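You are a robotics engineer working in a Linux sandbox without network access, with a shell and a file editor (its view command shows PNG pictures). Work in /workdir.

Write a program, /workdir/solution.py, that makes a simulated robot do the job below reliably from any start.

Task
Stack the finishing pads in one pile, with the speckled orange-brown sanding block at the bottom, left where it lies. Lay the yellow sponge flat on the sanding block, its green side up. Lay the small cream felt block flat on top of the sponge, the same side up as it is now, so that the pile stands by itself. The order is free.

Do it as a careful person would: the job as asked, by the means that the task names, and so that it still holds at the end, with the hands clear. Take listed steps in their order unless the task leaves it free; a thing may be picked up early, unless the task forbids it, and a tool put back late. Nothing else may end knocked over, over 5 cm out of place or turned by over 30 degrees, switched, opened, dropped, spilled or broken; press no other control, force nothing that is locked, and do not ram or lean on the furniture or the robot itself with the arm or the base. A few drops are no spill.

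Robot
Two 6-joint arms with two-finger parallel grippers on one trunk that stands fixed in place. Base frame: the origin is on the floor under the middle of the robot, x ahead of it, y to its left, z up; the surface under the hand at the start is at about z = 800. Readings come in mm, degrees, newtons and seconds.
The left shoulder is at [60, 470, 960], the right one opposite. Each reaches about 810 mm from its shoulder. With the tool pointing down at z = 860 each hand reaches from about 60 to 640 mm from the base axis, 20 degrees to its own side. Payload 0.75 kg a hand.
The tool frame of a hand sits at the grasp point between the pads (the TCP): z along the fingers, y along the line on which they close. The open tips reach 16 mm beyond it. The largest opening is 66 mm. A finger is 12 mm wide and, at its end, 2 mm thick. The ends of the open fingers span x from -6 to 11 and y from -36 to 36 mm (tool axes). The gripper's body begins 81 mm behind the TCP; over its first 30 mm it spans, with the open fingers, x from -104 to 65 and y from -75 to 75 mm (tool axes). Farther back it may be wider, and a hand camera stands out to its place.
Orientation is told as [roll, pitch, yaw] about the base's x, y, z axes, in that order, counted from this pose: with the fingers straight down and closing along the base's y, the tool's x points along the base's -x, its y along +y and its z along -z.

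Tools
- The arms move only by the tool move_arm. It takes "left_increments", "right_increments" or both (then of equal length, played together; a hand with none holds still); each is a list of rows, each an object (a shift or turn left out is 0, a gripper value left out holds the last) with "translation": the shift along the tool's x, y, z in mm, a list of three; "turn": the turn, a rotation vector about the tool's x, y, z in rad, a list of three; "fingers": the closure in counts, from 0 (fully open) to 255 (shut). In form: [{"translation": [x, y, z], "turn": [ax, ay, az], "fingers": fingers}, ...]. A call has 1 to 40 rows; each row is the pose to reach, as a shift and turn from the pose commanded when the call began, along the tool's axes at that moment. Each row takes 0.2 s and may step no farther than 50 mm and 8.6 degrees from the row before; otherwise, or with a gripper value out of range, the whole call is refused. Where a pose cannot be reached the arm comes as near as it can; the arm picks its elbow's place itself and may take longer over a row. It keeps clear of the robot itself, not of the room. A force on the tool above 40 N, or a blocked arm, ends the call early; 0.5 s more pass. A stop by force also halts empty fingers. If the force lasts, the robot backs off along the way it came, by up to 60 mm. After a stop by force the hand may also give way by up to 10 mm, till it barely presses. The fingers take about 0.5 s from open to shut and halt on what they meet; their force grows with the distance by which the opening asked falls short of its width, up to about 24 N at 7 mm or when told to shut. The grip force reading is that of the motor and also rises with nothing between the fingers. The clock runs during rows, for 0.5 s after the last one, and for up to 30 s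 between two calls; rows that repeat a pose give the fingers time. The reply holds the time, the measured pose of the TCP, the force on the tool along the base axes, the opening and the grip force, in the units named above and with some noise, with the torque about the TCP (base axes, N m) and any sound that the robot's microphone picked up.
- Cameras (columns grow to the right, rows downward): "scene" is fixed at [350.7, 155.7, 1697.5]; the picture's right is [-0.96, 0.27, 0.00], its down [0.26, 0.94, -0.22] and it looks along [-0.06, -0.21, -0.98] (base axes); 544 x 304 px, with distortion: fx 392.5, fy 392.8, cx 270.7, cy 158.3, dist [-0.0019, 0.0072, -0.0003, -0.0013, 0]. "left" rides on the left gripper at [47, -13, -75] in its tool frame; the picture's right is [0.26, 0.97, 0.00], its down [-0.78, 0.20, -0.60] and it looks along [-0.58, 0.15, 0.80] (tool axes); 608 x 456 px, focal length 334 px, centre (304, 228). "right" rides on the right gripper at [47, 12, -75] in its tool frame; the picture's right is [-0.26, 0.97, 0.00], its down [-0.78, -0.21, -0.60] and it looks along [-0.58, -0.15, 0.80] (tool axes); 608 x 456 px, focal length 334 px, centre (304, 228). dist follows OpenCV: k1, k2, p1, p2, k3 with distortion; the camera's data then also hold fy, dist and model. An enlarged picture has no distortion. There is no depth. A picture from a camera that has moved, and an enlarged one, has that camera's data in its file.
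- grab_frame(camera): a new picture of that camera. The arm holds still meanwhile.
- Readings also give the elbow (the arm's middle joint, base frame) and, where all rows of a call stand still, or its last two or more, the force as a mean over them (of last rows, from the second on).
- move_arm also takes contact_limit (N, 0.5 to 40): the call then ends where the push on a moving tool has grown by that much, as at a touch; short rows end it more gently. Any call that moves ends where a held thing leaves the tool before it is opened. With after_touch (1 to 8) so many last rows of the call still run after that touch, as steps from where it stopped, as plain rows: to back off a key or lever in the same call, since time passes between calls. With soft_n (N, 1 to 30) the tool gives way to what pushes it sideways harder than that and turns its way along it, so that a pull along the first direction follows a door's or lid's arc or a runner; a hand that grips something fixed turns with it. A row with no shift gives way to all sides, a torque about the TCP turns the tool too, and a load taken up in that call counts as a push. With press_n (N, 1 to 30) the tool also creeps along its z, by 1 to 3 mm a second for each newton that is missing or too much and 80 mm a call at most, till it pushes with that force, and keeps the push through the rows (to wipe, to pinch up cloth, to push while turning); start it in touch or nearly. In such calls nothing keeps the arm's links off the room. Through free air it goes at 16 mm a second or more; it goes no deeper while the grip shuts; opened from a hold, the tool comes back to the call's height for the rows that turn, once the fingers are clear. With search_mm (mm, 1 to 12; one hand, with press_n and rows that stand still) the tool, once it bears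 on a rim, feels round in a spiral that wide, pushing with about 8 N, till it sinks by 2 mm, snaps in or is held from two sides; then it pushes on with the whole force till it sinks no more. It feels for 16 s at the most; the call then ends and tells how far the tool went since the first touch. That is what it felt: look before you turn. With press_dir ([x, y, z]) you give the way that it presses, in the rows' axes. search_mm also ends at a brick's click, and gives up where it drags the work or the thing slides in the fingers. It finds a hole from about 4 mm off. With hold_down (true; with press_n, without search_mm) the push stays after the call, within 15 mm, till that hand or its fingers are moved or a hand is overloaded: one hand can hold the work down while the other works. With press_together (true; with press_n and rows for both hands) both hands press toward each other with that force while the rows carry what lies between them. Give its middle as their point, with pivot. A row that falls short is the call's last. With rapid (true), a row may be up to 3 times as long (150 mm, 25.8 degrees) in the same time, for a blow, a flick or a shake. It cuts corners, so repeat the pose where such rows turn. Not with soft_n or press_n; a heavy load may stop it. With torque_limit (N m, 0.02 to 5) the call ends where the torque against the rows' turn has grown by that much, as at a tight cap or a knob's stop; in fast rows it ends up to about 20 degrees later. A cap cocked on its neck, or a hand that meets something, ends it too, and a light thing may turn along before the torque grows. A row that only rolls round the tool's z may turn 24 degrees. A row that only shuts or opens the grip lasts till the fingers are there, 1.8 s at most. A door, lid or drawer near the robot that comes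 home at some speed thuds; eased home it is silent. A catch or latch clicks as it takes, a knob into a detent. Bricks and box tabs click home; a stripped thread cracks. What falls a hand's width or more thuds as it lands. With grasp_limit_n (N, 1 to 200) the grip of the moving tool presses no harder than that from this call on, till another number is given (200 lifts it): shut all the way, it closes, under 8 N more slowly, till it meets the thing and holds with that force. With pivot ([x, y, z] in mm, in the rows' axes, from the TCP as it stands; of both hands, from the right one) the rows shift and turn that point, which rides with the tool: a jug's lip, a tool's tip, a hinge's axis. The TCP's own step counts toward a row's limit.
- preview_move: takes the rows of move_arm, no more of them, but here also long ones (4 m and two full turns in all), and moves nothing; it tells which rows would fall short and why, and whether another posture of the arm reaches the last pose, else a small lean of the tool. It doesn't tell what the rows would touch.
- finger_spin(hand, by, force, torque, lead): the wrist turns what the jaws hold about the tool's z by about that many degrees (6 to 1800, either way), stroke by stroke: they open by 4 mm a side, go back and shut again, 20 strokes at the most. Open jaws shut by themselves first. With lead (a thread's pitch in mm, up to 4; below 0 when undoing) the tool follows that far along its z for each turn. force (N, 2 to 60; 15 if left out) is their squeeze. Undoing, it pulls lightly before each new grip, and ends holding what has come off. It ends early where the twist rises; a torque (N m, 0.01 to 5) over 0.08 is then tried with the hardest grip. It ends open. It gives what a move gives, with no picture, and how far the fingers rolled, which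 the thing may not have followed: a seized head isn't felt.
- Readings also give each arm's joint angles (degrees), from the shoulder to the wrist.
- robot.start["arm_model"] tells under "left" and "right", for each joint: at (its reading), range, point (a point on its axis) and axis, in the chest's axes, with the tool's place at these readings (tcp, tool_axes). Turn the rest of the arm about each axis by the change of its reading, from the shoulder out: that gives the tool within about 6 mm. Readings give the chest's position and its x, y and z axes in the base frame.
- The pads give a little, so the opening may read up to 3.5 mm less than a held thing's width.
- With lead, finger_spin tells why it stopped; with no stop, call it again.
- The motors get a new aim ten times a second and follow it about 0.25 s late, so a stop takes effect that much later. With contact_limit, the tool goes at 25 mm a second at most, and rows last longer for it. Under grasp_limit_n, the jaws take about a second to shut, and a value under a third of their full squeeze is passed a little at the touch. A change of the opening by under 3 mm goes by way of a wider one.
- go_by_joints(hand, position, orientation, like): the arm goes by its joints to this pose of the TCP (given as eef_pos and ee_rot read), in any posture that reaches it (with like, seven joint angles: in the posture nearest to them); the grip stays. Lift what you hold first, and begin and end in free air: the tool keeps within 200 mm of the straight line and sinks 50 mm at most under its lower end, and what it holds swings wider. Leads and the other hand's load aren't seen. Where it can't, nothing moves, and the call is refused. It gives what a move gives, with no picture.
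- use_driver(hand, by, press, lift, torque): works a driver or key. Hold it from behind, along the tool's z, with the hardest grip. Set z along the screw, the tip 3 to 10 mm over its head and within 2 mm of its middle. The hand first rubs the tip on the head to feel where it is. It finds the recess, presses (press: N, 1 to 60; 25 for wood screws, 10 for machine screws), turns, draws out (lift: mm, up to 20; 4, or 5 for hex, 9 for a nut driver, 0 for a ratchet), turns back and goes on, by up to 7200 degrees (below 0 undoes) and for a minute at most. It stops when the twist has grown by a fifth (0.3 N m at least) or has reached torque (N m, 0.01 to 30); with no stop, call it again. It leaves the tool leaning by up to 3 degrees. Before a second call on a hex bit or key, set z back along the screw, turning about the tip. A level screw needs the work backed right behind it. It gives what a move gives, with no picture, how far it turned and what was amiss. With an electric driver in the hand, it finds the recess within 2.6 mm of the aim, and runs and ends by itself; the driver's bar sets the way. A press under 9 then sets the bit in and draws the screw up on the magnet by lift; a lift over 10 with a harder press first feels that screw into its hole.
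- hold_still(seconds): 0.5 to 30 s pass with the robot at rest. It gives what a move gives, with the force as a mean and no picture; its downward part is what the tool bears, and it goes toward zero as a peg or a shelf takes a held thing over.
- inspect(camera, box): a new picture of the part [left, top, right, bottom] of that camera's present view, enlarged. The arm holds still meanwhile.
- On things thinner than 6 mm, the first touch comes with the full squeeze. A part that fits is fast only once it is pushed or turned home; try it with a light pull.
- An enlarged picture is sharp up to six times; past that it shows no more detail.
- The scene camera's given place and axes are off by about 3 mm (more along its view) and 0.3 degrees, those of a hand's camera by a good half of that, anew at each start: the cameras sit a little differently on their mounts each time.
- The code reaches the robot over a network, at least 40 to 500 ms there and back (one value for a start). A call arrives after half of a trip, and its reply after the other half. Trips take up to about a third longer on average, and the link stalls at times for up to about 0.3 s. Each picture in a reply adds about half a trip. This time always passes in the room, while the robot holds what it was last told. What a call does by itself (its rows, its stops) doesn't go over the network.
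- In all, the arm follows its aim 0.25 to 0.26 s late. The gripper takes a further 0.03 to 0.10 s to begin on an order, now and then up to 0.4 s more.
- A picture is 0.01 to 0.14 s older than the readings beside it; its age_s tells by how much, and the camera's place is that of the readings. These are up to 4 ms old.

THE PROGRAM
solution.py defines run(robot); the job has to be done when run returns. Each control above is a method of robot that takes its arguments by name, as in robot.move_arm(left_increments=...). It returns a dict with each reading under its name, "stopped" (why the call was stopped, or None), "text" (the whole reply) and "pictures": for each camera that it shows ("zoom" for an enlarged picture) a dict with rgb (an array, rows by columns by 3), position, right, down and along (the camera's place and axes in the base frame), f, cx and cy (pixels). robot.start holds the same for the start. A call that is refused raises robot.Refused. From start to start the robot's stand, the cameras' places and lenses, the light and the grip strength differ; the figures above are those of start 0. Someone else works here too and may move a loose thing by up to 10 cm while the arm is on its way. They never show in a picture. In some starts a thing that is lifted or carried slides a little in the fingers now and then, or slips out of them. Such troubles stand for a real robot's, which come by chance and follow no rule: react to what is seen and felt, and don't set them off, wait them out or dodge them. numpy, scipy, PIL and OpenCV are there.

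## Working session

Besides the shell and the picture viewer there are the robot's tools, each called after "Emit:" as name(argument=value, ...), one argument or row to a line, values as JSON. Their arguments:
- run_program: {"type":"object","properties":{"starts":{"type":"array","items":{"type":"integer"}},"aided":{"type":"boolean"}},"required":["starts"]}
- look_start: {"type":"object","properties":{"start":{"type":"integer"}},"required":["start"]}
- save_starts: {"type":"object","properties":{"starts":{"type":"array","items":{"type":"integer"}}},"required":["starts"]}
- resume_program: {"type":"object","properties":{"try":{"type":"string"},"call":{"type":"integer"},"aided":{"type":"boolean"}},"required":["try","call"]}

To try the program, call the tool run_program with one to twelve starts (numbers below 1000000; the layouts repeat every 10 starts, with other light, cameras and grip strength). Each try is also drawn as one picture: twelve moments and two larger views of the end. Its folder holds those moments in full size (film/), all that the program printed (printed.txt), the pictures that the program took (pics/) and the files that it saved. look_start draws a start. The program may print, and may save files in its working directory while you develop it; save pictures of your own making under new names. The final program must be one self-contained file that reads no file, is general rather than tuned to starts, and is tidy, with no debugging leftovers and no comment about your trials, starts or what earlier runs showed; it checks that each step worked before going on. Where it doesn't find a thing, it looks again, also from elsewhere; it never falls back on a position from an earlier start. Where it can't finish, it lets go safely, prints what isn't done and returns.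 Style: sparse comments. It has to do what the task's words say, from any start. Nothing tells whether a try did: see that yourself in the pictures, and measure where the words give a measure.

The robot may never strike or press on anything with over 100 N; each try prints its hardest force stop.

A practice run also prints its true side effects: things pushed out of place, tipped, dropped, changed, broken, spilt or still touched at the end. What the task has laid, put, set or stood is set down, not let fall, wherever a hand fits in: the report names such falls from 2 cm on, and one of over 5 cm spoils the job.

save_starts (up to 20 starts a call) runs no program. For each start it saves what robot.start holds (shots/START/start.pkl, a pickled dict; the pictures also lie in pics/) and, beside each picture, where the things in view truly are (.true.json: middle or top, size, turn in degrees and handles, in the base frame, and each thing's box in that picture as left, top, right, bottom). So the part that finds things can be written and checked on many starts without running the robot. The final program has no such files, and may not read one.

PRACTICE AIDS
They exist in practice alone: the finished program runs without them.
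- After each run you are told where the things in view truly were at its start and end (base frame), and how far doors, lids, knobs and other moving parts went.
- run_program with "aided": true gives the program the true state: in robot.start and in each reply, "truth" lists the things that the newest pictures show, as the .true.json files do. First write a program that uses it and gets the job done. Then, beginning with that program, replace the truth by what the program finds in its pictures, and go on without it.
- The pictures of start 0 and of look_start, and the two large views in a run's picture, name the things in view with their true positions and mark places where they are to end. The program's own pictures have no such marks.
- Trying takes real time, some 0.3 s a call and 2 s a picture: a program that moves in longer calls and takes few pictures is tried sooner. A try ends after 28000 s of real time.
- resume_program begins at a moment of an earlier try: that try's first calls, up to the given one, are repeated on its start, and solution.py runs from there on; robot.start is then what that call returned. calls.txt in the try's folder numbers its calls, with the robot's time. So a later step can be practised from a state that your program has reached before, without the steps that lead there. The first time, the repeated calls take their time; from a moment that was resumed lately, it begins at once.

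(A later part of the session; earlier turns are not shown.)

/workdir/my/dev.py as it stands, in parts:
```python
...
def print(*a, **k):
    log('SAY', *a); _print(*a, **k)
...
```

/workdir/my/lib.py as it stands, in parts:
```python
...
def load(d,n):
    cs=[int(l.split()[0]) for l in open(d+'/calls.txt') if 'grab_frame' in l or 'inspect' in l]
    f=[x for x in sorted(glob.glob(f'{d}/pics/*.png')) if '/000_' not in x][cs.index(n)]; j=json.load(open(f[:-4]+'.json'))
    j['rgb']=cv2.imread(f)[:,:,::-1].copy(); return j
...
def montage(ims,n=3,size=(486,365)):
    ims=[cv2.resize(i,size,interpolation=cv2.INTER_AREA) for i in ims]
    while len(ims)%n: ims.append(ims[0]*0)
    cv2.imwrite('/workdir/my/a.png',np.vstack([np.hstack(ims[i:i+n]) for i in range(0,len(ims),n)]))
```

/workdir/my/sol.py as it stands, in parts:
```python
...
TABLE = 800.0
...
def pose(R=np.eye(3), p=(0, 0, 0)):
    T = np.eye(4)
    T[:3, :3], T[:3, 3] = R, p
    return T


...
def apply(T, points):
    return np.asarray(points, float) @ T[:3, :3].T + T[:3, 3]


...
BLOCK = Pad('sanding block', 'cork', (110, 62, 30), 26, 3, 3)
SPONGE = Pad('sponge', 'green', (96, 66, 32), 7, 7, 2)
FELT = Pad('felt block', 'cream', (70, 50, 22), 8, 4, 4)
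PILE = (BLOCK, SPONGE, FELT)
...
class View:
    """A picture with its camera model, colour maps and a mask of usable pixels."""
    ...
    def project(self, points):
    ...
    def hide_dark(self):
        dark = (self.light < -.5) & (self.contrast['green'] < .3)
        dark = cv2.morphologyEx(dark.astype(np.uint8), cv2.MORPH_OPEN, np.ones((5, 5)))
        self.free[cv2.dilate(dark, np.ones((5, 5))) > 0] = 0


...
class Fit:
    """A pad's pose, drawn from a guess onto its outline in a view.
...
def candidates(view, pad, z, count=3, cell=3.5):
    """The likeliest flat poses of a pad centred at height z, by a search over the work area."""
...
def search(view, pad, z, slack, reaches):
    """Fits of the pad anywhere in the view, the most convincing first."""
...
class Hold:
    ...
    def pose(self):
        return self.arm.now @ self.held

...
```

```bash
cd /workdir && cat my/p2.py; cat my/lib.py; cat my/dev.py; cat my/mk.sh; ls runs/020_start5864 runs/020_start5864/pics | head -120
```

```text
# -------------------------------------------------------------------- arms

def tool(x, z, lean):
    """Tool pose in a pad's frame: fingertips at (x, 0, z), pointing down and toward +x by lean degrees.

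    Held this way round, the hand's camera looks straight down between the fingers.
    """
    R = turn([0, -np.radians(lean), 0]) @ np.diag([1., -1, -1])
    return pose(R, [x, 0, z] - R @ (-1.2, 0, 15.5))


def finger(side, width):
    """Corners of a finger's silhouette in the tool frame, from its root round the tip and back."""
    corners = np.array([(15.7, 17.5, -20), (8.4, 2.7, 15.4), (8.4, 0, 15.4), (-1.2, 0, 15.5), (-13.8, 3.5, -20)])
    return (corners + (0, width / 2, 0)) * (1, side, 1)


def mount_shift(view, width):
    """The camera's offset from its stated place, seen from the fingers' edges; the view is in the tool frame."""
    part = np.linspace(.15, .85, 10)[:, None]
    points, along = [], []
    for side, k in itertools.product((1, -1), (0, 2, 3)):
        a, b = finger(side, width)[k:k + 2]
        points.append(a + part * (b - a))
        along.append(np.tile(side * (b - a), (len(part), 1)))
    points, along, shift = np.vstack(points), np.vstack(along), np.zeros(3)
    for reach in (24, 16, 10, 6, 4, 3):
        uv = view.project(points - shift)
        normals = (view.project(points - shift + .01 * along) - uv)[:, ::-1] * [-1, 1]
        normals /= norm(normals, axis=1, keepdims=True)
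        offset, strength, _ = edges(view, -view.light, uv, normals, reach)
        J = np.stack([((view.project(points - shift - e) - uv) * normals).sum(1) / .1 for e in .1 * np.eye(3)], 1)
        change = np.zeros(3)
        for n in range(1, 6):
            r = J @ change - offset
            w = (strength > .25) / (1 + (r / max(.7, reach / n ** 2)) ** 2)
            change = np.linalg.solve(J.T @ (J * w[:, None]) + np.eye(3), J.T @ (w * offset) - shift)
        shift += change
    return shift, np.mean((abs(r) < 1) & (strength > .25))


class Stopped(Exception):
    """A move ended early, or a check failed."""


class Arm:
    JOINTS = [0, 1, 3, 4, 5, 6]
    WRIST = (0, 0, -200)

    def __init__(self, robot, hand):
        self.robot, self.hand = robot, hand
        self.side = 1 if hand == 'left' else -1
        start = robot.start
        model = start['arm_model'][hand]
        chest = pose(orthonormal(start['chest axes']).T, start['chest position'])
        axes = np.array(model['axis'])[self.JOINTS] @ chest[:3, :3].T
        self.axes = axes / norm(axes, axis=1, keepdims=True)
        self.points = apply(chest, np.array(model['point'])[self.JOINTS])
        self.home_angles = np.radians(model['at'])[self.JOINTS]
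        self.home = chest @ pose(orthonormal(model['tool_axes']).T, model['tcp'])
        self.limits = np.radians(model['range'])[self.JOINTS].T
        self.shoulder = self.points[1]

        self.update(start)
        self.command = self.read
        self.way, self.bias = np.zeros(6), np.zeros(6)
        self.twist = np.eye(4)  # from the tool's orientation as read to the true one
        self.mount = inv(self.read) @ View(start['pictures'][hand]).pose
        self.shift, self.shift_quality = np.zeros(3), .3

    @property
    def now(self):
        return self.read @ self.twist

    def update(self, reply):
        R = Rotation.from_euler('xyz', reply[self.hand + '_ee_rot'], degrees=True).as_matrix()
        self.read = pose(R @ np.diag([-1., 1, -1]), reply[self.hand + '_eef_pos'])
        self.angles = self.solve(self.read, np.radians(reply[self.hand + '_joint angles'])[self.JOINTS])
        self.width = reply[self.hand + '_width']

    def forward(self, angles):
        T, axes, points = np.eye(4), [], []
        for axis, point, change in zip(self.axes, self.points, angles - self.home_angles):
            axes.append(T[:3, :3] @ axis)
            points.append(apply(T, point))
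            R = turn(axis * change)
            T = T @ pose(R, point - R @ point)
        T = T @ self.home
        return T, np.r_[np.cross(axes, T[:3, 3] - points).T, 200 * np.array(axes).T]

    def solve(self, goal, angles):
        for _ in range(30):
            T, J = self.forward(angles)
            error = np.r_[goal[:3, 3] - T[:3, 3], 200 * rotvec(goal @ inv(T))]
            if norm(error) < .01:
                break
            step = np.linalg.solve(J.T @ J + 30 * np.eye(6), J.T @ error)
            angles = np.clip(angles + step / max(1, abs(step).max() / .4), *self.limits)
        return angles

    def wrist(self, T):
        return apply(T @ self.twist.T, self.WRIST) - self.shoulder

    def heading(self, T):
        x, y, _ = self.wrist(T)
        return np.arctan2(y, x)

    def turnout(self, T):
        """The tool's yaw from the arm's heading; the wrist's roll cannot pass through 0 or 2 pi."""
        T_read = T @ self.twist.T
        return (np.arctan2(T_read[0, 1], -T_read[1, 1]) - self.heading(T)) % (2 * np.pi)

    def within_reach(self, T, stretch=597):
        x, y, z = self.wrist(T)
        excess = max(0, 1 - np.sqrt(max(stretch ** 2 - z ** 2, 0)) / np.hypot(x, y))
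        return flat(-excess * x, -excess * y) @ T

    def lag(self, T):
        """How far gravity and friction leave each joint short of its aim, given the way it last turned."""
        out = np.hypot(*self.wrist(T)[:2]) / 500 - 1
        sag = np.array([0, -.65 - 1.7 * out, .1 + .8 * out, 0, -.25, 0])
        friction = np.array([.2, 1.22 + .8 * out, .46, .12, .22, .16])
        return np.radians(sag + self.way * friction) + self.bias

    def send(self, rows, aim):
        try:
            reply = self.robot.move_arm(**{self.hand + '_increments': rows})
        except self.robot.Refused as why:
            raise Stopped(why)
        self.update(reply)
        self.command = aim
        if reply['stopped'] or not near(aim, self.read, 60, 12):
            self.command = self.forward(self.angles + self.lag(self.now))[0]
            raise Stopped(reply['stopped'] or f'the {self.hand} arm fell short')

    def go(self, *goals, step=25):
        """Move the tool along straight lines, at most step mm a row, and let it come to rest."""
        path = [self.now]
        for goal in goals:
            path += between(path[-1], self.within_reach(goal), step, min(5, .6 * step))
        angles = self.solve(self.read, self.angles)
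        mark, aims = angles.copy(), [self.command]
        for T in map(self.within_reach, path[1:]):
            angles = self.solve(T @ self.twist.T, angles)
            moving = abs(angles - mark) > np.radians(.03)
            self.way[moving], mark[moving] = np.sign(angles - mark)[moving], angles[moving]
            aims += between(aims[-1], self.forward(angles + self.lag(T))[0], 45, 8)
        if not near(self.forward(angles)[0] @ self.twist, path[-1], 10, 8):
            raise Stopped(f'the {self.hand} arm cannot get there')
        aims += aims[-1:] * 2
        for i in range(1, len(aims), 40):
            part = aims[i:i + 40]
            steps = [inv(self.command) @ T for T in part]
            self.send([{'translation': T[:3, 3].tolist(), 'turn': rotvec(T).tolist()} for T in steps], part[-1])
        self.bias += .6 * np.clip(angles - self.angles, -.015, .015)

    def travel(self, goal):
        """Go through free air, turning the way round that the wrist allows."""
        now = self.now
        swing = self.turnout(goal) + self.heading(goal) - self.turnout(now) - self.heading(now)
        middle = pose(turn([0, 0, swing / 2]) @ now[:3, :3], (now[:3, 3] + goal[:3, 3]) / 2)
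        self.go(*([middle] if abs(swing) > 2.5 else []), goal, step=26)

    def slant(self, spot):
        """Look at a spot from above and from the shoulder's side."""
        x, y, _ = spot - self.shoulder
        yaw = np.arctan2(y, x) + (.5 if self.turnout(self.now) < np.pi else -.5)
        self.travel(self.within_reach(flat(*spot, yaw) @ tool(-55, 100, 42), 585))
        return self.look()

    def park(self):
        rest = flat(280, 350 * self.side, TABLE + 190, -self.side * np.pi / 2) @ tool(0, 0, 20)
        if norm(self.now[:3, 3] - rest[:3, 3]) > 30:
            if self.now[2, 3] < TABLE + 125:
                self.go(flat(z=TABLE + 135 - self.now[2, 3]) @ self.now, step=15)
            self.travel(rest)

    def grip(self, closure):
        self.send([{'fingers': closure}] * 3, self.command)

    def look(self):
        view = View(self.robot.grab_frame(camera=self.hand)['pictures'][self.hand])
        self.read = view.pose @ inv(self.mount)
        if self.width > OPENING - 1 and self.shift_quality < .7:
            view.pose = self.mount
            shift, quality = mount_shift(view, OPENING)
            if quality > self.shift_quality:
                self.shift, self.shift_quality = shift, quality
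        view.pose = self.now @ pose(p=self.shift) @ self.mount
        for side in (1, -1):
            corners = finger(side, self.width)
            roots = corners[[0, 4]] + 1.1 * (corners[[0, 4]] - corners[[1, 3]])
            view.hide(apply(self.now, np.r_[corners, roots]), 4)
        return view

    def level(self, seen, yaw):
        """Learn the orientation error from a pad known to lie flat at this yaw; gives its corrected pose."""
        fix = pose(flat(yaw=yaw)[:3, :3] @ seen[:3, :3].T)
        change = pose(self.now[:3, :3].T @ fix[:3, :3] @ self.now[:3, :3])
        if np.degrees(norm(rotvec(self.twist @ change))) > 12:
            return seen
        relative = inv(self.now) @ seen
        self.twist = pose(orthonormal(self.twist @ change))
        return self.now @ relative
import sys,pickle,glob,json; sys.path.insert(0,'/workdir/my')
from sol import *
np.set_printoptions(suppress=True,precision=1,linewidth=200)
P={'cork':BLOCK,'green':SPONGE,'cream':FELT}
def load(d,n):
    cs=[int(l.split()[0]) for l in open(d+'/calls.txt') if 'grab_frame' in l or 'inspect' in l]
    f=[x for x in sorted(glob.glob(f'{d}/pics/*.png')) if '/000_' not in x][cs.index(n)]; j=json.load(open(f[:-4]+'.json'))
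    j['rgb']=cv2.imread(f)[:,:,::-1].copy(); return j
def view_of(d,f):
    v=View(load(d,f['n'])); v.pose=f['cam']; v.free=np.unpackbits(f['free'])[:v.free.size].reshape(v.free.shape).astype(np.float32); return v
def fits(d): return pickle.load(open(d+'/fits.pkl','rb'))
def draw(v,pad,T,im=None,col=(0,0,255)):
    im=v.rgb[:,:,::-1].copy() if im is None else im
    pts,_=outline(v,T,pad.layer,70)
    for u in v.project(apply(T,pts)): cv2.circle(im,tuple(int(round(x)) for x in u),1,col,-1)
    return im
def montage(ims,n=3,size=(486,365)):
    ims=[cv2.resize(i,size,interpolation=cv2.INTER_AREA) for i in ims]
    while len(ims)%n: ims.append(ims[0]*0)
    cv2.imwrite('/workdir/my/a.png',np.vstack([np.hstack(ims[i:i+n]) for i in range(0,len(ims),n)]))


# ---- development wrapper
import sys, pickle
_run, _Fit, _go, _plan, _level, _check, _print = run, Fit.__init__, Arm.go, Job.plan, Arm.level, Job.check_pile, print
np.set_printoptions(suppress=True, precision=1, linewidth=200)
class Spy:
    def __init__(s, r): s.r, s.start, s.Refused, s.n, s.t, s.truth = r, r.start, r.Refused, 0, 0, {}; s.note(r.start)
    def note(s, rep):
        s.t = rep.get('t', s.t)
        for x in rep.get('truth') or []:
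            old = s.truth.get(x['name']); s.truth[x['name']] = x
            if old and x['name'] in NAME.values() and norm(np.subtract(old['centre'], x['centre'])) > 1.1:
                log('      truth', x['name'][:6], x['centre'], x.get('yaw', ''), x.get('tilt', ''), [int(c[2]) for c in x.get('corners', [])])
    def __getattr__(s, k):
        def f(**kw):
            rep = getattr(s.r, k)(**kw); s.n += 1; s.note(rep); s.last = rep
            if rep.get('stopped'): log('STOP', rep['stopped'], '|', rep['text'][:200].replace('\n', ' '))
            return rep
        return f
OUT = None; SPY = None; NAME = {BLOCK: 'sanding block', SPONGE: 'sponge', FELT: 'hard felt polishing block'}; FITS = []; MOVES = []
def log(*a): _print('%3d %5.1f' % (SPY.n, SPY.t), *a, file=OUT, flush=True)
def fit_init(self, view, pad, guess, slack, reaches, *a, **k):
    _Fit(self, view, pad, guess, slack, reaches, *a, **k)
    who = sys._getframe(1).f_code.co_name; who = sys._getframe(2).f_code.co_name if who[0] == "<" else who; D = inv(guess) @ self.pose; t = SPY.truth.get(NAME[pad])
    if view.dist is None or self.match > .7:
        log('%-8s %-5s' % (who, pad.colour), 'm%.2f s%.2f c%.2f' % (self.match, self.seen, self.colour), 'at', self.pose[:3, 3].round(), 'd', D[:3, 3], np.degrees(rotvec(D)),
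        '' if t is None else 'err %s' % (self.pose[:3, 3] - t['centre']).round())
    FITS.append(dict(n=SPY.n, who=who, pad=pad.colour, pose=self.pose, guess=guess, cam=view.pose, slack=slack, reaches=reaches, free=np.packbits(view.free > .5), q=(self.match, self.seen, self.colour), truth=t))
def go(self, *goals, **kw):
    before = self.solve(self.read, self.angles); cmd0 = self.solve(self.command, before)
    try: _go(self, *goals, **kw)
    finally:
        MOVES.append(dict(n=SPY.n, hand=self.hand, before=before, cmd0=cmd0, cmd=self.solve(self.command, self.angles), act=self.angles, way=self.way.copy(), step=kw.get('step'), goal=self.angles, force=SPY.last.get(self.hand + '_ft_force')))
        D = inv(goals[-1]) @ self.now; d = self.now[:3, 3] - goals[-1][:3, 3]
        if norm(d) > (2 if kw.get('step', 25) < 20 else 9) or norm(rotvec(D)) > .05: log('   miss', self.hand, sys._getframe(1).f_code.co_name, d, np.degrees(rotvec(D)), 'stretch %d' % norm(self.wrist(self.now)))
def plan(self, *a):
    r = _plan(self, *a); log('plan', r[0].hand, r[1].lean, r[1].x, r[3][:3, 3].round(), 'yaw %.0f' % np.degrees(yaw_of(r[3])), 'stretch %d' % norm(r[0].wrist(r[3] @ r[1].clear))); return r
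def level(self, *a):
    r = _level(self, *a); log('   twist', np.degrees(rotvec(self.twist)), 'shift', self.shift, '%.2f' % self.shift_quality); return r
def check(self, *a):
    _check(self, *a)
    for p, q in ((SPONGE, BLOCK), (FELT, SPONGE)):
        if p not in self.places or q not in self.places: continue
        D = inv(self.places[q]) @ self.places[p]; t = [SPY.truth.get(NAME[k]) for k in (p, q)]
        if norm(D[:2, 3]) < 60: log('PILE', p.colour, self.places[p][:3, 3] - self.places[q][:3, 3], 'tilt %.1f' % tilt_of(D), 'true', None if None in t else np.subtract(t[0]['centre'], t[1]['centre']))
Fit.__init__, Arm.go, Job.plan, Arm.level, Job.check_pile = fit_init, go, plan, level, check
def print(*a, **k):
    log('SAY', *a); _print(*a, **k)
def run(robot):
    global SPY, OUT
    OUT = open('out.txt', 'w'); SPY = Spy(robot)
    try: _run(SPY)
    finally: pickle.dump(FITS, open('fits.pkl', 'wb')); pickle.dump(MOVES, open('moves.pkl', 'wb'))
#!/bin/sh
cd /workdir
cat my/p1.py my/p2.py my/p3.py > my/sol.py
if [ "$1" = final ]; then cp my/sol.py solution.py; else cat my/sol.py my/dev.py $1 > solution.py; fi
python3 -m py_compile solution.py
python3 -c "import runpy; runpy.run_path(\"solution.py\")" && echo built
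runs/020_start5864:
calls.txt
film
film.png
pics
printed.txt
solution.py

runs/020_start5864/pics:
000_left.json
000_left.png
000_right.json
000_right.png
000_scene.json
000_scene.png
004_scene.json
004_scene.png
007_left.json
007_left.png
009_left.json
009_left.png
012_left.json
012_left.png
016_right.json
016_right.png
018_right.json
018_right.png
022_left.json
022_left.png
025_left.json
025_left.png
027_left.json
027_left.png
030_left.json
030_left.png
032_left.json
032_left.png
036_right.json
036_right.png
039_right.json
039_right.png
041_right.json
041_right.png
043_right.json
043_right.png
046_right.json
046_right.png
048_right.json
048_right.png
053_right.json
053_right.png
056_right.json
056_right.png
058_right.json
058_right.png
066_right.json
066_right.png
068_scene.json
068_scene.png
071_right.json
071_right.png
073_scene.json
073_scene.png
076_right.json
076_right.png
078_scene.json
078_scene.png
081_right.json
081_right.png
083_scene.json
083_scene.png
086_right.json
086_right.png
088_scene.json
088_scene.png
090_right.json
090_right.png
093_scene.json
093_scene.png
095_right.json
095_right.png
098_scene.json
098_scene.png
100_right.json
100_right.png
103_scene.json
103_scene.png
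105_right.json
105_right.png
108_scene.json
108_scene.png
110_right.json
110_right.png
113_scene.json
113_scene.png
115_right.json
115_right.png
118_scene.json
118_scene.png
120_right.json
120_right.png
122_scene.json
122_scene.png
124_right.json
124_right.png
126_scene.json
126_scene.png
128_right.json
128_right.png
130_scene.json
130_scene.png
132_right.json
132_right.png
134_scene.json
134_scene.png
136_right.json
136_right.png
```

```bash
cd /workdir && cat > my/t30.py <<'EOF'
from lib import *
import json
def pic(f):
    j=json.load(open(f[:-4]+'.json')); j['rgb']=cv2.imread(f)[:,:,::-1].copy(); return j
ims=[]
for n in ('004','068','073'):
    v=View(pic(f'runs/020_start5864/pics/{n}_scene.png')); v.hide_dark()
    print(n)
    for pad in PILE[::-1]:
        for z in ([TABLE+pad.height/2] if n=='004' else [TABLE+pad.height/2,846]):
            for s,g in candidates(v,pad,z):
                f=Fit(v,pad,g,(6, 6, .3, .3, .3, 6), (4, 3, 2, 2))
                print('  ',pad.name,z,'%.2f'%s,f.pose[:3,3],'m%.2f c%.2f s%.2f'%(f.match,f.colour,f.seen))
    if n!='073':
        im=v.rgb[:,:,::-1].copy(); ims.append(im)
        ims.append((np.dstack([v.likeness[k] for k in ('cream','green','cork')])*255).astype(np.uint8))
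montage(ims,2,(816,456))
EOF
PYTHONPATH=my python3 my/t30.py; head -30 runs/020_start5864/calls.txt
```

```text
1 4.9 s move_arm
2 9.9 s move_arm
3 10.1 s grab_frame
4 16.4 s move_arm
5 16.6 s grab_frame
6 20.5 s move_arm
7 20.8 s grab_frame
8 25.2 s move_arm
9 25.4 s grab_frame
10 29.9 s move_arm
11 32.7 s move_arm
12 33.0 s grab_frame
13 35.9 s move_arm
14 36.1 s grab_frame
15 38.9 s move_arm
16 41.6 s move_arm
17 41.8 s grab_frame
18 46.1 s move_arm
19 46.3 s grab_frame
20 49.2 s move_arm
21 49.5 s grab_frame
22 52.4 s move_arm
23 52.6 s grab_frame
24 55.8 s move_arm
25 56.1 s grab_frame
26 60.1 s move_arm
27 64.2 s move_arm
28 64.5 s grab_frame
29 66.1 s move_arm
30 66.3 s grab_frameTraceback (most recent call last):
  File "/workdir/my/t30.py", line 1, in <module>
    from lib import *
  File "/workdir/my/lib.py", line 2, in <module>
    from sol import *
  File "/workdir/my/sol.py", line 8, in <module>
    import cv2
ModuleNotFoundError: No module named 'cv2'
```

View /workdir/my/a.png

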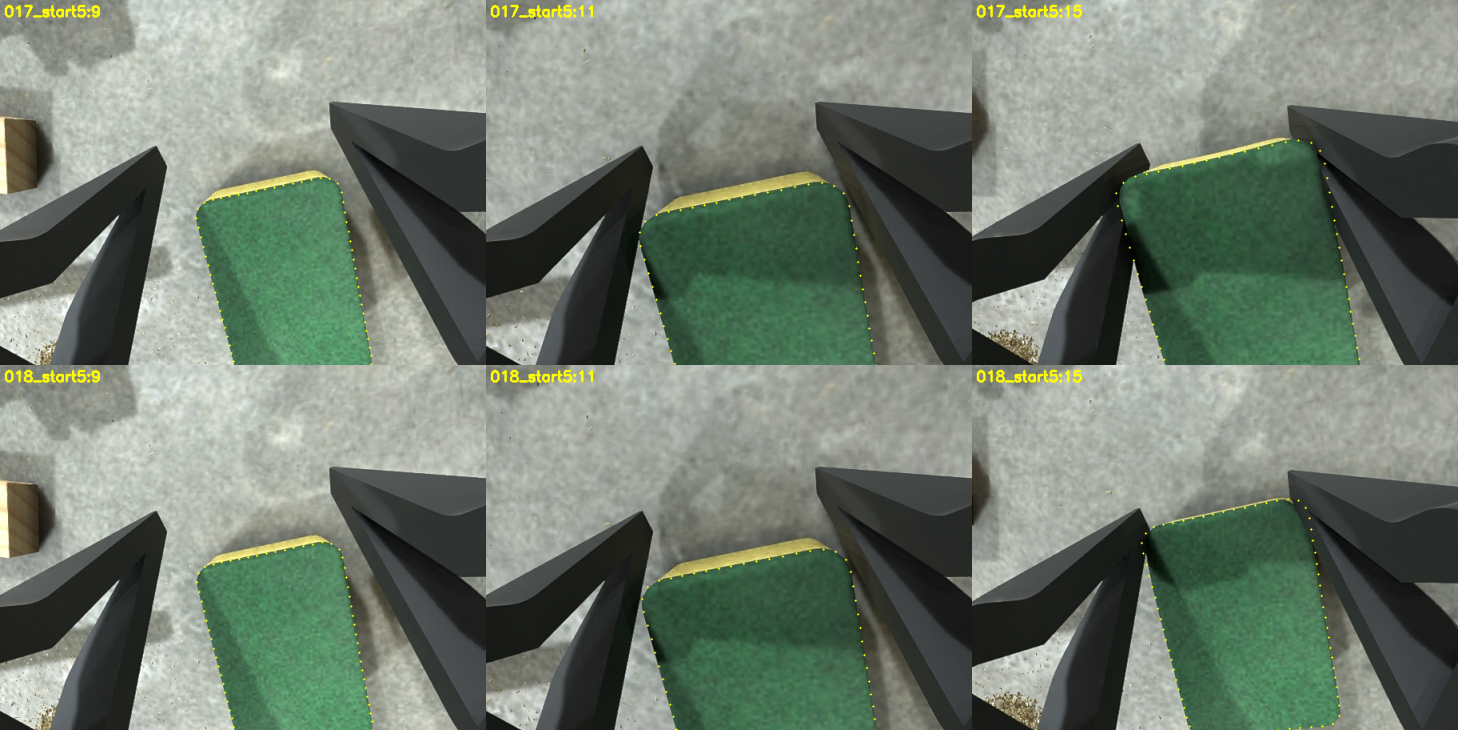

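```bash
cd /workdir && python3 my/t30.py
```

```text
004
   felt block 811.0 0.94 [484.6 129.3 811. ] m1.00 c1.00 s1.00
   felt block 811.0 0.32 [745.  267.4 811. ] m0.59 c0.94 s0.59
   felt block 811.0 0.23 [710.2 257.3 811. ] m0.54 c0.77 s0.82
   sponge 816.0 0.58 [ 482.8 -229.3  816. ] m0.96 c1.00 s0.61
   sanding block 815.0 0.71 [484.6 -50.4 815. ] m0.98 c1.00 s0.66
   sanding block 815.0 0.13 [457.5 -50.2 815. ] m0.21 c0.99 s0.90
068
   felt block 811.0 0.94 [484.7 129.4 811. ] m1.00 c1.00 s1.00
   felt block 811.0 0.32 [744.8 267.5 811. ] m0.58 c0.95 s0.60
   felt block 811.0 0.24 [710.  257.5 811. ] m0.54 c0.78 s0.82
   felt block 846 0.91 [472.6 120.1 846. ] m0.99 c1.00 s1.00
   felt block 846 0.33 [725.  254.4 846. ] m0.59 c0.94 s0.58
   felt block 846 0.23 [688.4 241.8 846. ] m0.54 c0.74 s0.83
   sponge 816.0 0.65 [497.3 -46.3 816. ] m1.00 c1.00 s1.00
   sponge 816.0 0.14 [469.2 -48.5 816. ] m0.46 c0.83 s0.56
   sponge 846 0.57 [487.2 -49.1 846. ] m0.96 c1.00 s1.00
   sponge 846 0.12 [456.9 -51.2 846. ] m0.38 c0.80 s0.55
073
   felt block 811.0 0.94 [484.6 129.4 811. ] m1.00 c1.00 s1.00
   felt block 811.0 0.32 [744.9 267.4 811. ] m0.59 c0.94 s0.59
   felt block 811.0 0.23 [709.8 257.8 811. ] m0.52 c0.78 s0.82
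   felt block 846 0.91 [472.6 120.1 846. ] m0.98 c1.00 s1.00
   felt block 846 0.33 [725.  254.3 846. ] m0.58 c0.95 s0.58
   felt block 846 0.23 [688.4 241.6 846. ] m0.51 c0.73 s0.82
   sponge 816.0 0.66 [497.3 -46.3 816. ] m1.00 c1.00 s1.00
   sponge 816.0 0.14 [468.  -48.8 816. ] m0.45 c0.81 s0.56
   sponge 846 0.57 [487.2 -49.1 846. ] m0.96 c1.00 s1.00
   sponge 846 0.12 [456.6 -51.4 846. ] m0.37 c0.79 s0.55
```

View /workdir/my/a.png

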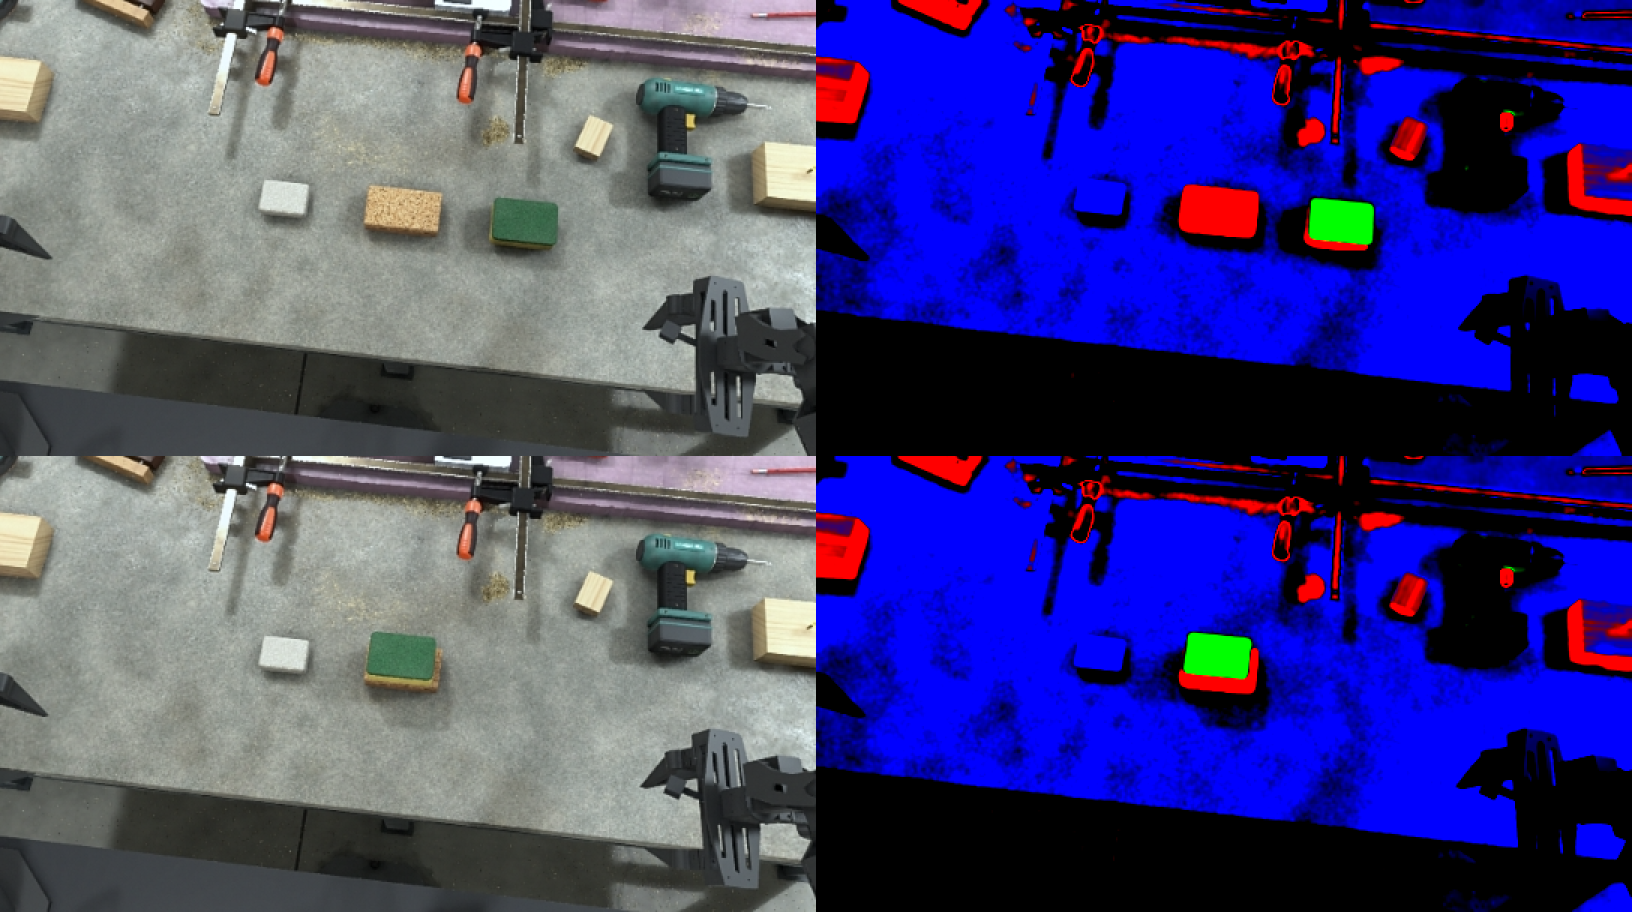

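```bash
cd /workdir && cat > my/t31.py <<'EOF'
from lib import *
import json
def pic(f):
    j=json.load(open(f[:-4]+'.json')); j['rgb']=cv2.imread(f)[:,:,::-1].copy(); return j
ims=[]
for n in ('004','068'):
    v=View(pic(f'runs/020_start5864/pics/{n}_scene.png')); v.hide_dark()
    im=v.rgb[:,:,::-1].copy(); ims.append(im[90:200,150:400].copy()); im[v.free<.5]=(255,0,255); ims.append(im[90:200,150:400])
montage(ims,2,(750,330))
EOF
python3 my/t31.py; my/mk.sh
```

```text
built
```

View /workdir/my/a.png

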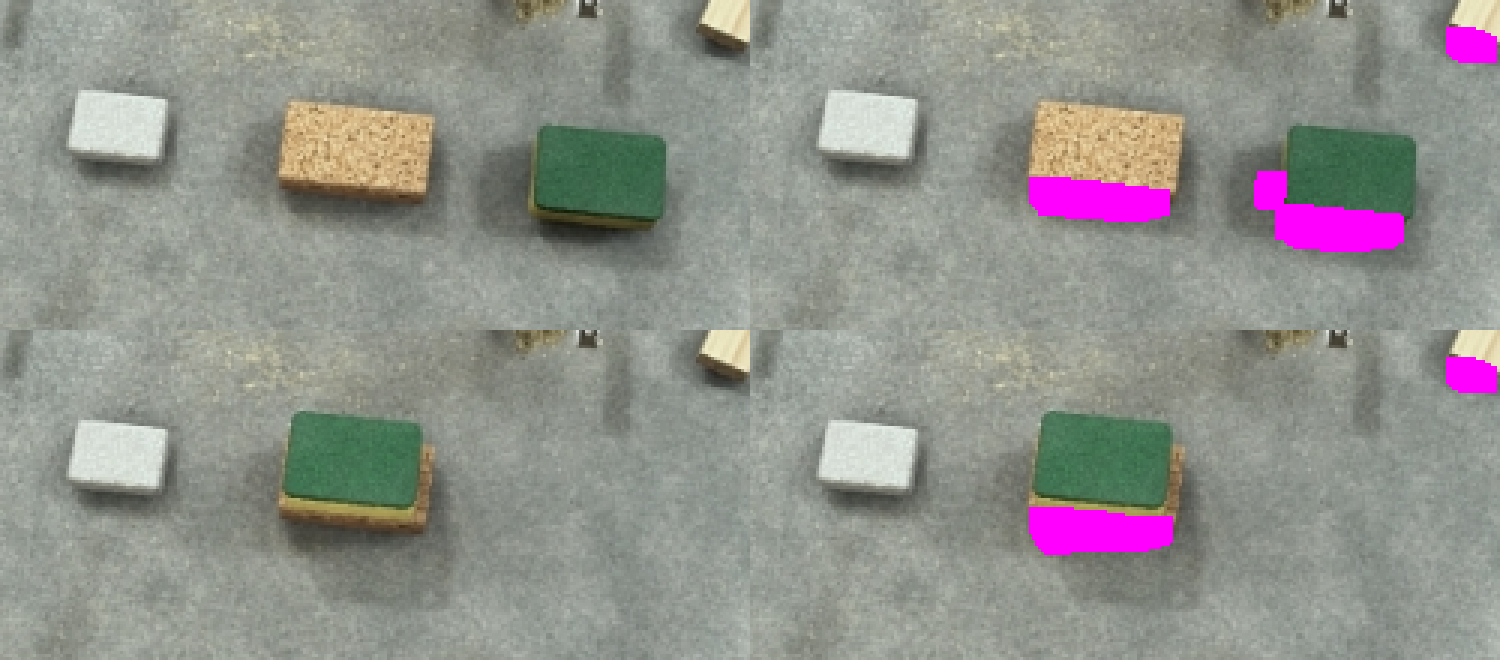

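Emit:
run_program(
  starts=[5864],
)

```text
start 5864: the program ran to its end; ended at 276 s after 113 calls; force stops 0; side effects: none; picture: runs/021_start5864/film.png
truly, at the start (base frame, mm): sponge middle [485.0, -230.0, 816.0]; sanding block middle [485.0, -50.0, 815.0], turned -90.0 degrees; hard felt polishing block middle [485.0, 130.0, 811.0], turned -90.0 degrees; battery pack middle [575.0, -456.0, 826.0], turned -90.0 degrees; pine scrap middle [640.0, -330.0, 809.0], turned -20.0 degrees; cordless driver middle [668.0, -460.0, 826.0], turned -90.0 degrees; driver trigger middle [674.0, -472.0, 826.0], slid to -0.0 (shut 0.0, open 8.0); right long clamp screw handle middle [706.0, -127.0, 852.0], turned to -0.0 degrees (shut -3024.0, open 1080.0); driver chuck middle [715.0, -541.0, 826.0], turned to 0.0 degrees (shut 0.0, open 360.0); right long clamp clutch tab middle [750.0, -177.0, 853.0], turned to -0.0 degrees (shut 0.0, open 9.0); right long clamp sliding jaw middle [765.0, -192.0, 853.0], slid to 871.4 (shut 68.0, open 1000.0); pine block with screws middle [605.0, -700.0, 819.0], turned -90.0 degrees; near cross clamp sliding jaw middle [829.0, -228.0, 837.0], slid to 458.2 (shut 68.0, open 1000.0); near cross clamp clutch tab middle [845.0, -243.0, 837.0], turned to -0.0 degrees (shut 0.0, open 9.0); right long clamp swivel pad middle [812.0, -135.0, 852.0], slid to -0.0 (shut -21.0, open 8.0)
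truly, at the end (base frame, mm): sponge middle [487.0, -51.0, 846.0]; sanding block middle [485.0, -50.0, 815.0], turned -90.0 degrees; hard felt polishing block middle [485.0, 130.0, 811.0], turned -90.0 degrees; battery pack middle [575.0, -456.0, 826.0], turned -90.0 degrees; pine scrap middle [640.0, -330.0, 809.0], turned -20.0 degrees; driver trigger middle [674.0, -472.0, 826.0], slid to -0.0 (shut 0.0, open 8.0); cordless driver middle [668.0, -460.0, 826.0], turned -90.0 degrees
truly, parts that move: driver trigger slides from 0 (shut) to 8 (open) mm: -0 at the start, -0 to -0 on the way, -0 at the end; right long clamp screw handle turns from -3024 (shut) to 1080 (open) degrees: -0 at the start, -0 to -0 on the way, -0 at the end; driver chuck turns from 0 (shut) to 360 (open) degrees: 0 at the start, 0 to 0 on the way, 0 at the end; right long clamp clutch tab turns from 0 (shut) to 9 (open) degrees: -0 at the start, -0 to -0 on the way, -0 at the end; right long clamp sliding jaw slides from 68 (shut) to 1000 (open) mm: 871.4 at the start, 871.4 to 871.4 on the way, 871.4 at the end; near cross clamp sliding jaw slides from 68 (shut) to 1000 (open) mm: 458.2 at the start, 458.2 to 458.2 on the way, 458.2 at the end; near cross clamp clutch tab turns from 0 (shut) to 9 (open) degrees: -0 at the start, -0 to -0 on the way, -0 at the end; right long clamp swivel pad slides from -21 (shut) to 8 (open) mm: -0 at the start, -0 to -0 on the way, -0 at the end
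Not done: the felt block is not known to lie on the sponge.
```

```bash
cd /workdir && ls runs | tail -3 && grep -v "miss" runs/021_start5864/out.txt | cut -c1-150 | awk '$1<=70' | grep -v "find_near.*m0\.[0-5]" | head -90
```

```text
020_start8197
020_start9208
021_start5864
  3   9.9 search   cream m1.00 s1.00 c1.00 at [485. 129. 811.] d [ 2.8 -1.1 -0. ] [ 0.   0.  -0.1] 
  3   9.9 search   green m0.96 s0.61 c1.00 at [ 483. -229.  816.] d [ 1.3 -2.8 -0. ] [ 0.  -0.  -0.1] 
  3   9.9 search   cork  m0.98 s0.66 c1.00 at [485. -50. 815.] d [ 1.6 -1.1  0. ] [ 0.  -0.   0.2] 
 14  36.5 find_near green m1.00 s1.00 c1.00 at [ 491. -228.  819.] d [-1.   3.1  2.8] [-1.2  0.3 -0.8] 
 19  46.9 search   cork  m0.99 s0.72 c1.00 at [471. -43. 800.] d [-12.1  -1.6 -14.5] [-3.1 -6.5 -4.3] 
 19  46.9 search   cork  m0.64 s0.64 c1.00 at [470. -51. 802.] d [ 11.2  -0.7 -12.8] [-3.2 -2.8 -4.3] 
 19  46.9 search   cork  m0.41 s0.51 c0.90 at [494. -49. 817.] d [-0.5  3.6  2.1] [ 0.8 -0.2  5.2] 
 21  50.1 search   cork  m1.00 s0.86 c1.00 at [470. -40. 794.] d [-15.8  -0.7 -20.5] [-3.  -5.7 -4.3] 
 21  50.1 search   cork  m0.26 s0.49 c0.81 at [495. -59. 819.] d [-5.6 -0.7  4.4] [ 0.5 -2.7 -7.5] 
 21  50.1 search   cork  m0.54 s0.54 c0.83 at [467. -87. 799.] d [-17.4  -1.3 -15.6] [ 1.5  3.1 -2.5] 
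 25  56.6 find_near cork  m1.00 s1.00 c1.00 at [479. -43. 801.] d [-28.  -10.6 -13.8] [-2.5 -6.9  6. ] 
 25  56.6 plan right 33 50 [479. -43. 846.] yaw 86 stretch 568
 28  65.1 find_near cork  m0.99 s1.00 c1.00 at [486. -47. 820.] d [-3.3 -7.8  5.2] [ 1.1 -4.1  4.6] 
 28  65.1    twist [-3.4 -4.1  3.3] shift [-1.2  0.1  2.1] 0.90
 30  66.9 find_near cork  m1.00 s1.00 c1.00 at [488. -53. 820.] d [ 1.8 -1.7 -1.8] [-0.1  1.4 -0.6] 
 30  66.9    twist [-3.  -2.7  2.8] shift [-1.2  0.1  2.1] 0.90
 32  69.8 find_near green m0.99 s1.00 c1.00 at [ 490. -231.  818.] d [-3.2  1.3  1.8] [-1.8 -0.6 -3. ] 
 32  69.8    twist [ 0.2 -3.2  1.4] shift [-1.2  0.1  2.1] 0.90
 34  71.6 find_near green m1.00 s1.00 c1.00 at [ 488. -232.  818.] d [ 0.1 -1.2  0. ] [-1.   0.5 -0.5] 
 34  71.6    twist [ 1.3 -2.7  1.6] shift [-1.2  0.1  2.1] 0.90
 36  74.8 approach green m1.00 s0.67 c1.00 at [ 487. -233.  818.] d [-1.2  0.1  0.5] [-0.  -0.1 -0.1] 
 38  77.0 approach green m1.03 s0.42 c1.00 at [ 488. -233.  819.] d [ 0.3 -1.1  0.6] [ 0.1  0.6 -0.1] 
 42  82.8 track    green m1.00 s0.36 c1.00 at [ 487. -233.  840.] d [-0.7  0.7 -1.5] [-0.1 -0.3  0.1] 
 44  87.0 track    green m0.98 s0.36 c1.00 at [486. -76. 860.] d [-0.3 -0.  -0.1] [-0.1  0.1  0.1] 
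 44  87.0 aim      cork  m0.95 s0.31 c1.00 at [487. -51. 819.] d [ 0.5  1.4 -0.6] [-0.   0.1  0.3] 
 46  89.5 track    green m1.00 s0.37 c1.00 at [488. -52. 857.] d [-0. -0.  0.] [-0.1  0.2 -0. ] 
 52 100.5 check_pile green m1.00 s0.89 c1.00 at [495. -54. 846.] d [-10.4 -17.6  -0.2] [-0.3  1.1 -0.6] 
 52 100.5 check_pile cork  m0.97 s0.24 c0.00 at [493. -57. 815.] d [-1.8  2.8  0. ] [-0.   0.  -0.1] 
 52 100.5 check_pile cork  m0.97 s0.24 c0.00 at [493. -57. 815.] d [-1.8  2.8  0. ] [-0.   0.  -0.1] 
 52 100.5 PILE green [ 2.9  1.6 31. ] tilt 0.0 true None
 54 104.7 search   cream m1.00 s1.00 c1.00 at [485. 129. 811.] d [ 2.9 -1.2 -0. ] [ 0.   0.  -0.1] 
 54 104.7 search   green m0.83 s0.99 c1.00 at [488. -53. 846.] d [-0.6 -0.6 -0. ] [0.1 0.  1.4] 
 56 112.2 check_pile green m1.00 s0.89 c1.00 at [496. -54. 846.] d [-2.1 -8.1 -0.3] [-0.2  1.1 -5.8] 
 56 112.2 check_pile cork  m0.94 s0.24 c0.00 at [493. -57. 815.] d [-11.2  -6.9   0. ] [-0.   0.   4.9] 
 56 112.2 check_pile cork  m0.94 s0.24 c0.00 at [493. -57. 815.] d [-1.9  2.9  0. ] [-0.   0.  -0.2] 
 56 112.2 PILE green [ 3.   1.7 31. ] tilt 0.0 true None
 58 116.1 search   cream m1.00 s1.00 c1.00 at [485. 129. 811.] d [ 2.9 -1.1 -0. ] [ 0.   0.  -0.2] 
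 58 116.1 search   green m0.84 s1.00 c1.00 at [488. -53. 846.] d [-0.5 -0.9 -0. ] [0.1 0.  1.6] 
 60 123.6 check_pile green m1.00 s0.91 c1.00 at [496. -54. 846.] d [-1.8 -7.7 -0.3] [-0.2  1.1 -5.9] 
 60 123.6 check_pile cork  m0.94 s0.24 c0.00 at [493. -56. 815.] d [-11.2  -7.3   0. ] [-0.   0.   5.2] 
 60 123.6 check_pile cork  m0.97 s0.24 c0.00 at [493. -56. 815.] d [-1.9  2.8  0. ] [-0.  0. -0.] 
 60 123.6 PILE green [ 2.9  1.7 31. ] tilt 0.0 true None
 62 127.6 search   cream m1.00 s1.00 c1.00 at [485. 129. 811.] d [ 2.9 -1.1 -0. ] [ 0.   0.  -0.2] 
 62 127.6 search   green m0.84 s1.00 c1.00 at [488. -53. 846.] d [-0.6 -0.8 -0. ] [0.1 0.  1.6] 
 64 135.2 check_pile green m1.00 s0.93 c1.00 at [496. -54. 846.] d [-1.6 -8.4 -0.1] [-0.2  1.2 -5.9] 
 64 135.2 check_pile cork  m0.97 s0.24 c0.00 at [493. -56. 815.] d [-11.3  -7.2   0. ] [-0.   0.   5.1] 
 64 135.2 check_pile cork  m0.94 s0.25 c0.00 at [493. -56. 815.] d [-1.9  2.8  0. ] [-0.   0.  -0.2] 
 64 135.2 PILE green [ 2.9  1.7 31. ] tilt 0.0 true None
 66 139.2 search   cream m1.00 s1.00 c1.00 at [485. 129. 811.] d [ 2.9 -1.1 -0. ] [ 0.   0.  -0.1] 
 66 139.2 search   green m0.84 s1.00 c1.00 at [488. -53. 846.] d [-0.6 -0.8 -0. ] [0.1 0.  1.7] 
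 68 146.7 check_pile green m1.00 s0.92 c1.00 at [496. -54. 846.] d [-1.8 -8.2 -0.2] [-0.3  1.1 -6. ] 
 68 146.7 check_pile cork  m0.91 s0.25 c0.00 at [493. -56. 815.] d [-11.3  -7.1   0. ] [-0.   0.   5.2] 
 68 146.7 check_pile cork  m0.91 s0.25 c0.00 at [493. -56. 815.] d [-2.  3.  0.] [-0.   0.  -0.1] 
 68 146.7 PILE green [ 3.1  1.8 31. ] tilt 0.0 true None
 70 150.7 search   cream m0.98 s0.91 c1.00 at [484. 129. 811.] d [ 2.9 -0.9 -0. ] [0.  0.  0.4] 
 70 150.7 search   green m0.84 s1.00 c1.00 at [488. -53. 846.] d [-0.6 -0.7 -0. ] [0.1 0.  1.5] 
```

```bash
cd /workdir && nproc && cat > my/t32.py <<'EOF'
from lib import *
import json, re, hashlib, os
from multiprocessing import Pool
cv2.setNumThreads(1)
def pic(f):
    j=json.load(open(f[:-4]+'.json')); j['rgb']=cv2.imread(f)[:,:,::-1].copy(); return j
NAME = {BLOCK: 'sanding block', SPONGE: 'sponge', FELT: 'hard felt polishing block'}
def truth(s):
    t=json.load(open(glob.glob(f'shots/{s%10}/pics/*scene*.true.json')[0]))
    t=t if isinstance(t,list) else t.get('things') or t.get('truth')
    return {x['name']:x for x in t}
def items():
    seen={}
    for d in sorted(glob.glob('runs/*_start*')):
        n=int(os.path.basename(d)[:3]); s=int(d.split('start')[1].split('_')[0])
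        fs=[f for f in sorted(glob.glob(d+'/pics/*_scene.png')) if '/000_' not in f]
        if fs and n>=10 and int(os.path.basename(fs[0])[:3])<6: seen[s]=fs[0]
    return sorted(seen.items())
def job(a):
    s,f=a; v=View(pic(f))
    dark = (v.light < -.5) & (v.contrast['green'] < .3)
    dark = cv2.morphologyEx(dark.astype(np.uint8), cv2.MORPH_OPEN, np.ones((5, 5)))
    n,lab,st,cen=cv2.connectedComponentsWithStats(dark)
    out=[]
    v.hide_dark()
    for pad in PILE[::-1]:
        fs=search(v,pad,TABLE+pad.height/2,(6, 6, .3, .3, .3, 6), (4, 3, 2, 2))
        ring=np.zeros_like(dark); cv2.fillConvexPoly(ring,cv2.convexHull(np.round(v.project(apply(fs[0].pose,pad.body*1.3))).astype(np.int32)),1)
        areas=[int(st[k,4]) for k in np.unique(lab[ring>0]) if k]
        out.append((pad.colour,fs[0].pose[:2,3].round(),round(fs[0].match,2),round(fs[0].seen,2),round(float(fs[0].colour),2),areas,[(f.pose[:2,3].round(),round(f.match,2),round(f.seen,2),round(float(f.colour),2)) for f in fs[1:]]))
    return s,out
if __name__=='__main__':
    I=items(); print(len(I))
    with Pool(4) as p: R=p.map(job,I)
    for s,out in R:
        for o in out:
            if o[3]<.97 or o[2]<.9 or o[5]: print(s,*o[:6])
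    print('false', [(s,o[0],x) for s,out in R for o in out for x in o[6] if x[1]>.65][:30])
EOF
python3 my/t32.py
```

```text
2
52
2 green [ 428. -227.] 1.0 0.76 1.0 [135]
3 cork [432.   0.] 0.89 1.0 1.0 []
7 green [ 483. -228.] 1.0 0.9 1.0 [65]
9 cork [429.  -3.] 0.76 1.0 1.0 []
11 cork [487. -51.] 0.82 1.0 1.0 []
12 green [ 434. -226.] 1.0 0.86 1.0 [85]
14 green [ 481. -231.] 1.0 0.91 1.0 [51]
14 cork [484. -52.] 0.89 1.0 1.0 []
101 green [ 487. -224.] 0.98 0.94 1.0 [58]
103 cork [431.   0.] 0.99 0.83 1.0 [30, 30]
107 green [ 477. -230.] 0.99 0.83 1.0 [89]
110 green [ 435. -183.] 0.95 0.79 1.0 [175]
110 cork [437.  -4.] 0.99 0.75 1.0 [212]
112 green [ 436. -227.] 0.99 0.91 1.0 [25]
114 green [ 484. -228.] 0.99 0.89 1.0 [34]
118 cork [436. -46.] 0.88 1.0 1.0 []
4753 green [ 431. -177.] 0.97 0.81 1.0 [107]
4753 cork [433.   0.] 1.0 0.83 1.0 [104]
5864 green [ 483. -229.] 0.96 0.61 1.0 [55, 363]
5864 cork [485. -50.] 0.98 0.66 1.0 [339]
8197 green [ 483. -226.] 1.0 0.82 1.0 [105]
9208 green [ 443. -235.] 0.99 0.77 1.0 [102]
77777 green [ 488. -223.] 0.96 0.93 1.0 [48]
false [(2, 'cork', (array([741., 448.]), np.float64(0.89), np.float64(0.27), 0.87)), (2, 'cork', (array([752., 480.]), np.float64(0.98), np.float64(0.39), 0.87)), (3, 'cream', (array([ 627., -131.]), np.float64(0.83), np.float64(1.0), 0.91)), (4, 'cream', (array([ 689., -175.]), np.float64(0.78), np.float64(1.0), 0.73)), (5, 'cream', (array([ 594., -498.]), np.float64(0.73), np.float64(0.68), 0.97)), (5, 'cream', (array([ 634., -178.]), np.float64(0.82), np.float64(1.0), 0.93)), (6, 'cream', (array([ 602., -453.]), np.float64(0.69), np.float64(0.69), 0.99)), (8, 'cream', (array([ 644., -180.]), np.float64(0.77), np.float64(0.64), 0.81)), (8, 'cork', (array([742., 438.]), np.float64(0.79), np.float64(0.47),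 0.95)), (9, 'cream', (array([ 585., -464.]), np.float64(0.69), np.float64(0.59), 0.97)), (9, 'cream', (array([ 574., -297.]), np.float64(0.75), np.float64(0.61), 0.81)), (12, 'cream', (array([ 639., -167.]), np.float64(0.74), np.float64(0.99), 0.72)), (12, 'cork', (array([747., 445.]), np.float64(0.67), np.float64(0.26), 0.93)), (13, 'cream', (array([ 599., -458.]), np.float64(0.73), np.float64(0.26), 0.89)), (13, 'cream', (array([ 599., -436.]), np.float64(0.8), np.float64(0.29), 0.78)), (15, 'cream', (array([ 635., -184.]), np.float64(0.7), np.float64(0.45), 0.93)), (16, 'cream', (array([ 631., -128.]), np.float64(0.8), np.float64(1.0), 0.86)), (16, 'cream', (array([ 591., -469.]), np.float64(0.68), np.float64(0.95), 0.94)), (100, 'cream', (array([ 593., -459.]), np.float64(0.67), np.float64(0.8), 0.99)), (101, 'cream', (array([ 647., -333.]), np.float64(0.68), np.float64(1.0), 0.91)), (102, 'cream', (array([ 633., -183.]), np.float64(0.72), np.float64(1.0), 0.96)), (103, 'cream', (array([ 625., -129.]), np.float64(0.83), np.float64(1.0), 0.86)), (104, 'cream', (array([ 647., -497.]), np.float64(0.68), np.float64(0.63), 0.94)), (104, 'cream', (array([ 639., -340.]), np.float64(0.68), np.float64(1.0), 0.88)), (107, 'cream', (array([ 672., -182.]), np.float64(0.87), np.float64(1.0), 0.93)), (107, 'cream', (array([ 637., -495.]), np.float64(0.7), np.float64(0.66), 0.92)), (108, 'cream', (array([ 594., -504.]), np.float64(0.7), np.float64(0.69), 0.78)), (110, 'cork', (array([ 577., -312.]), np.float64(0.98), np.float64(0.29), 0.98)), (111, 'cream', (array([ 695., -194.]), np.float64(0.74), np.float64(0.43), 0.86)), (112, 'cream', (array([ 601., -503.]), np.float64(0.7), np.float64(0.71), 0.97))]
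```

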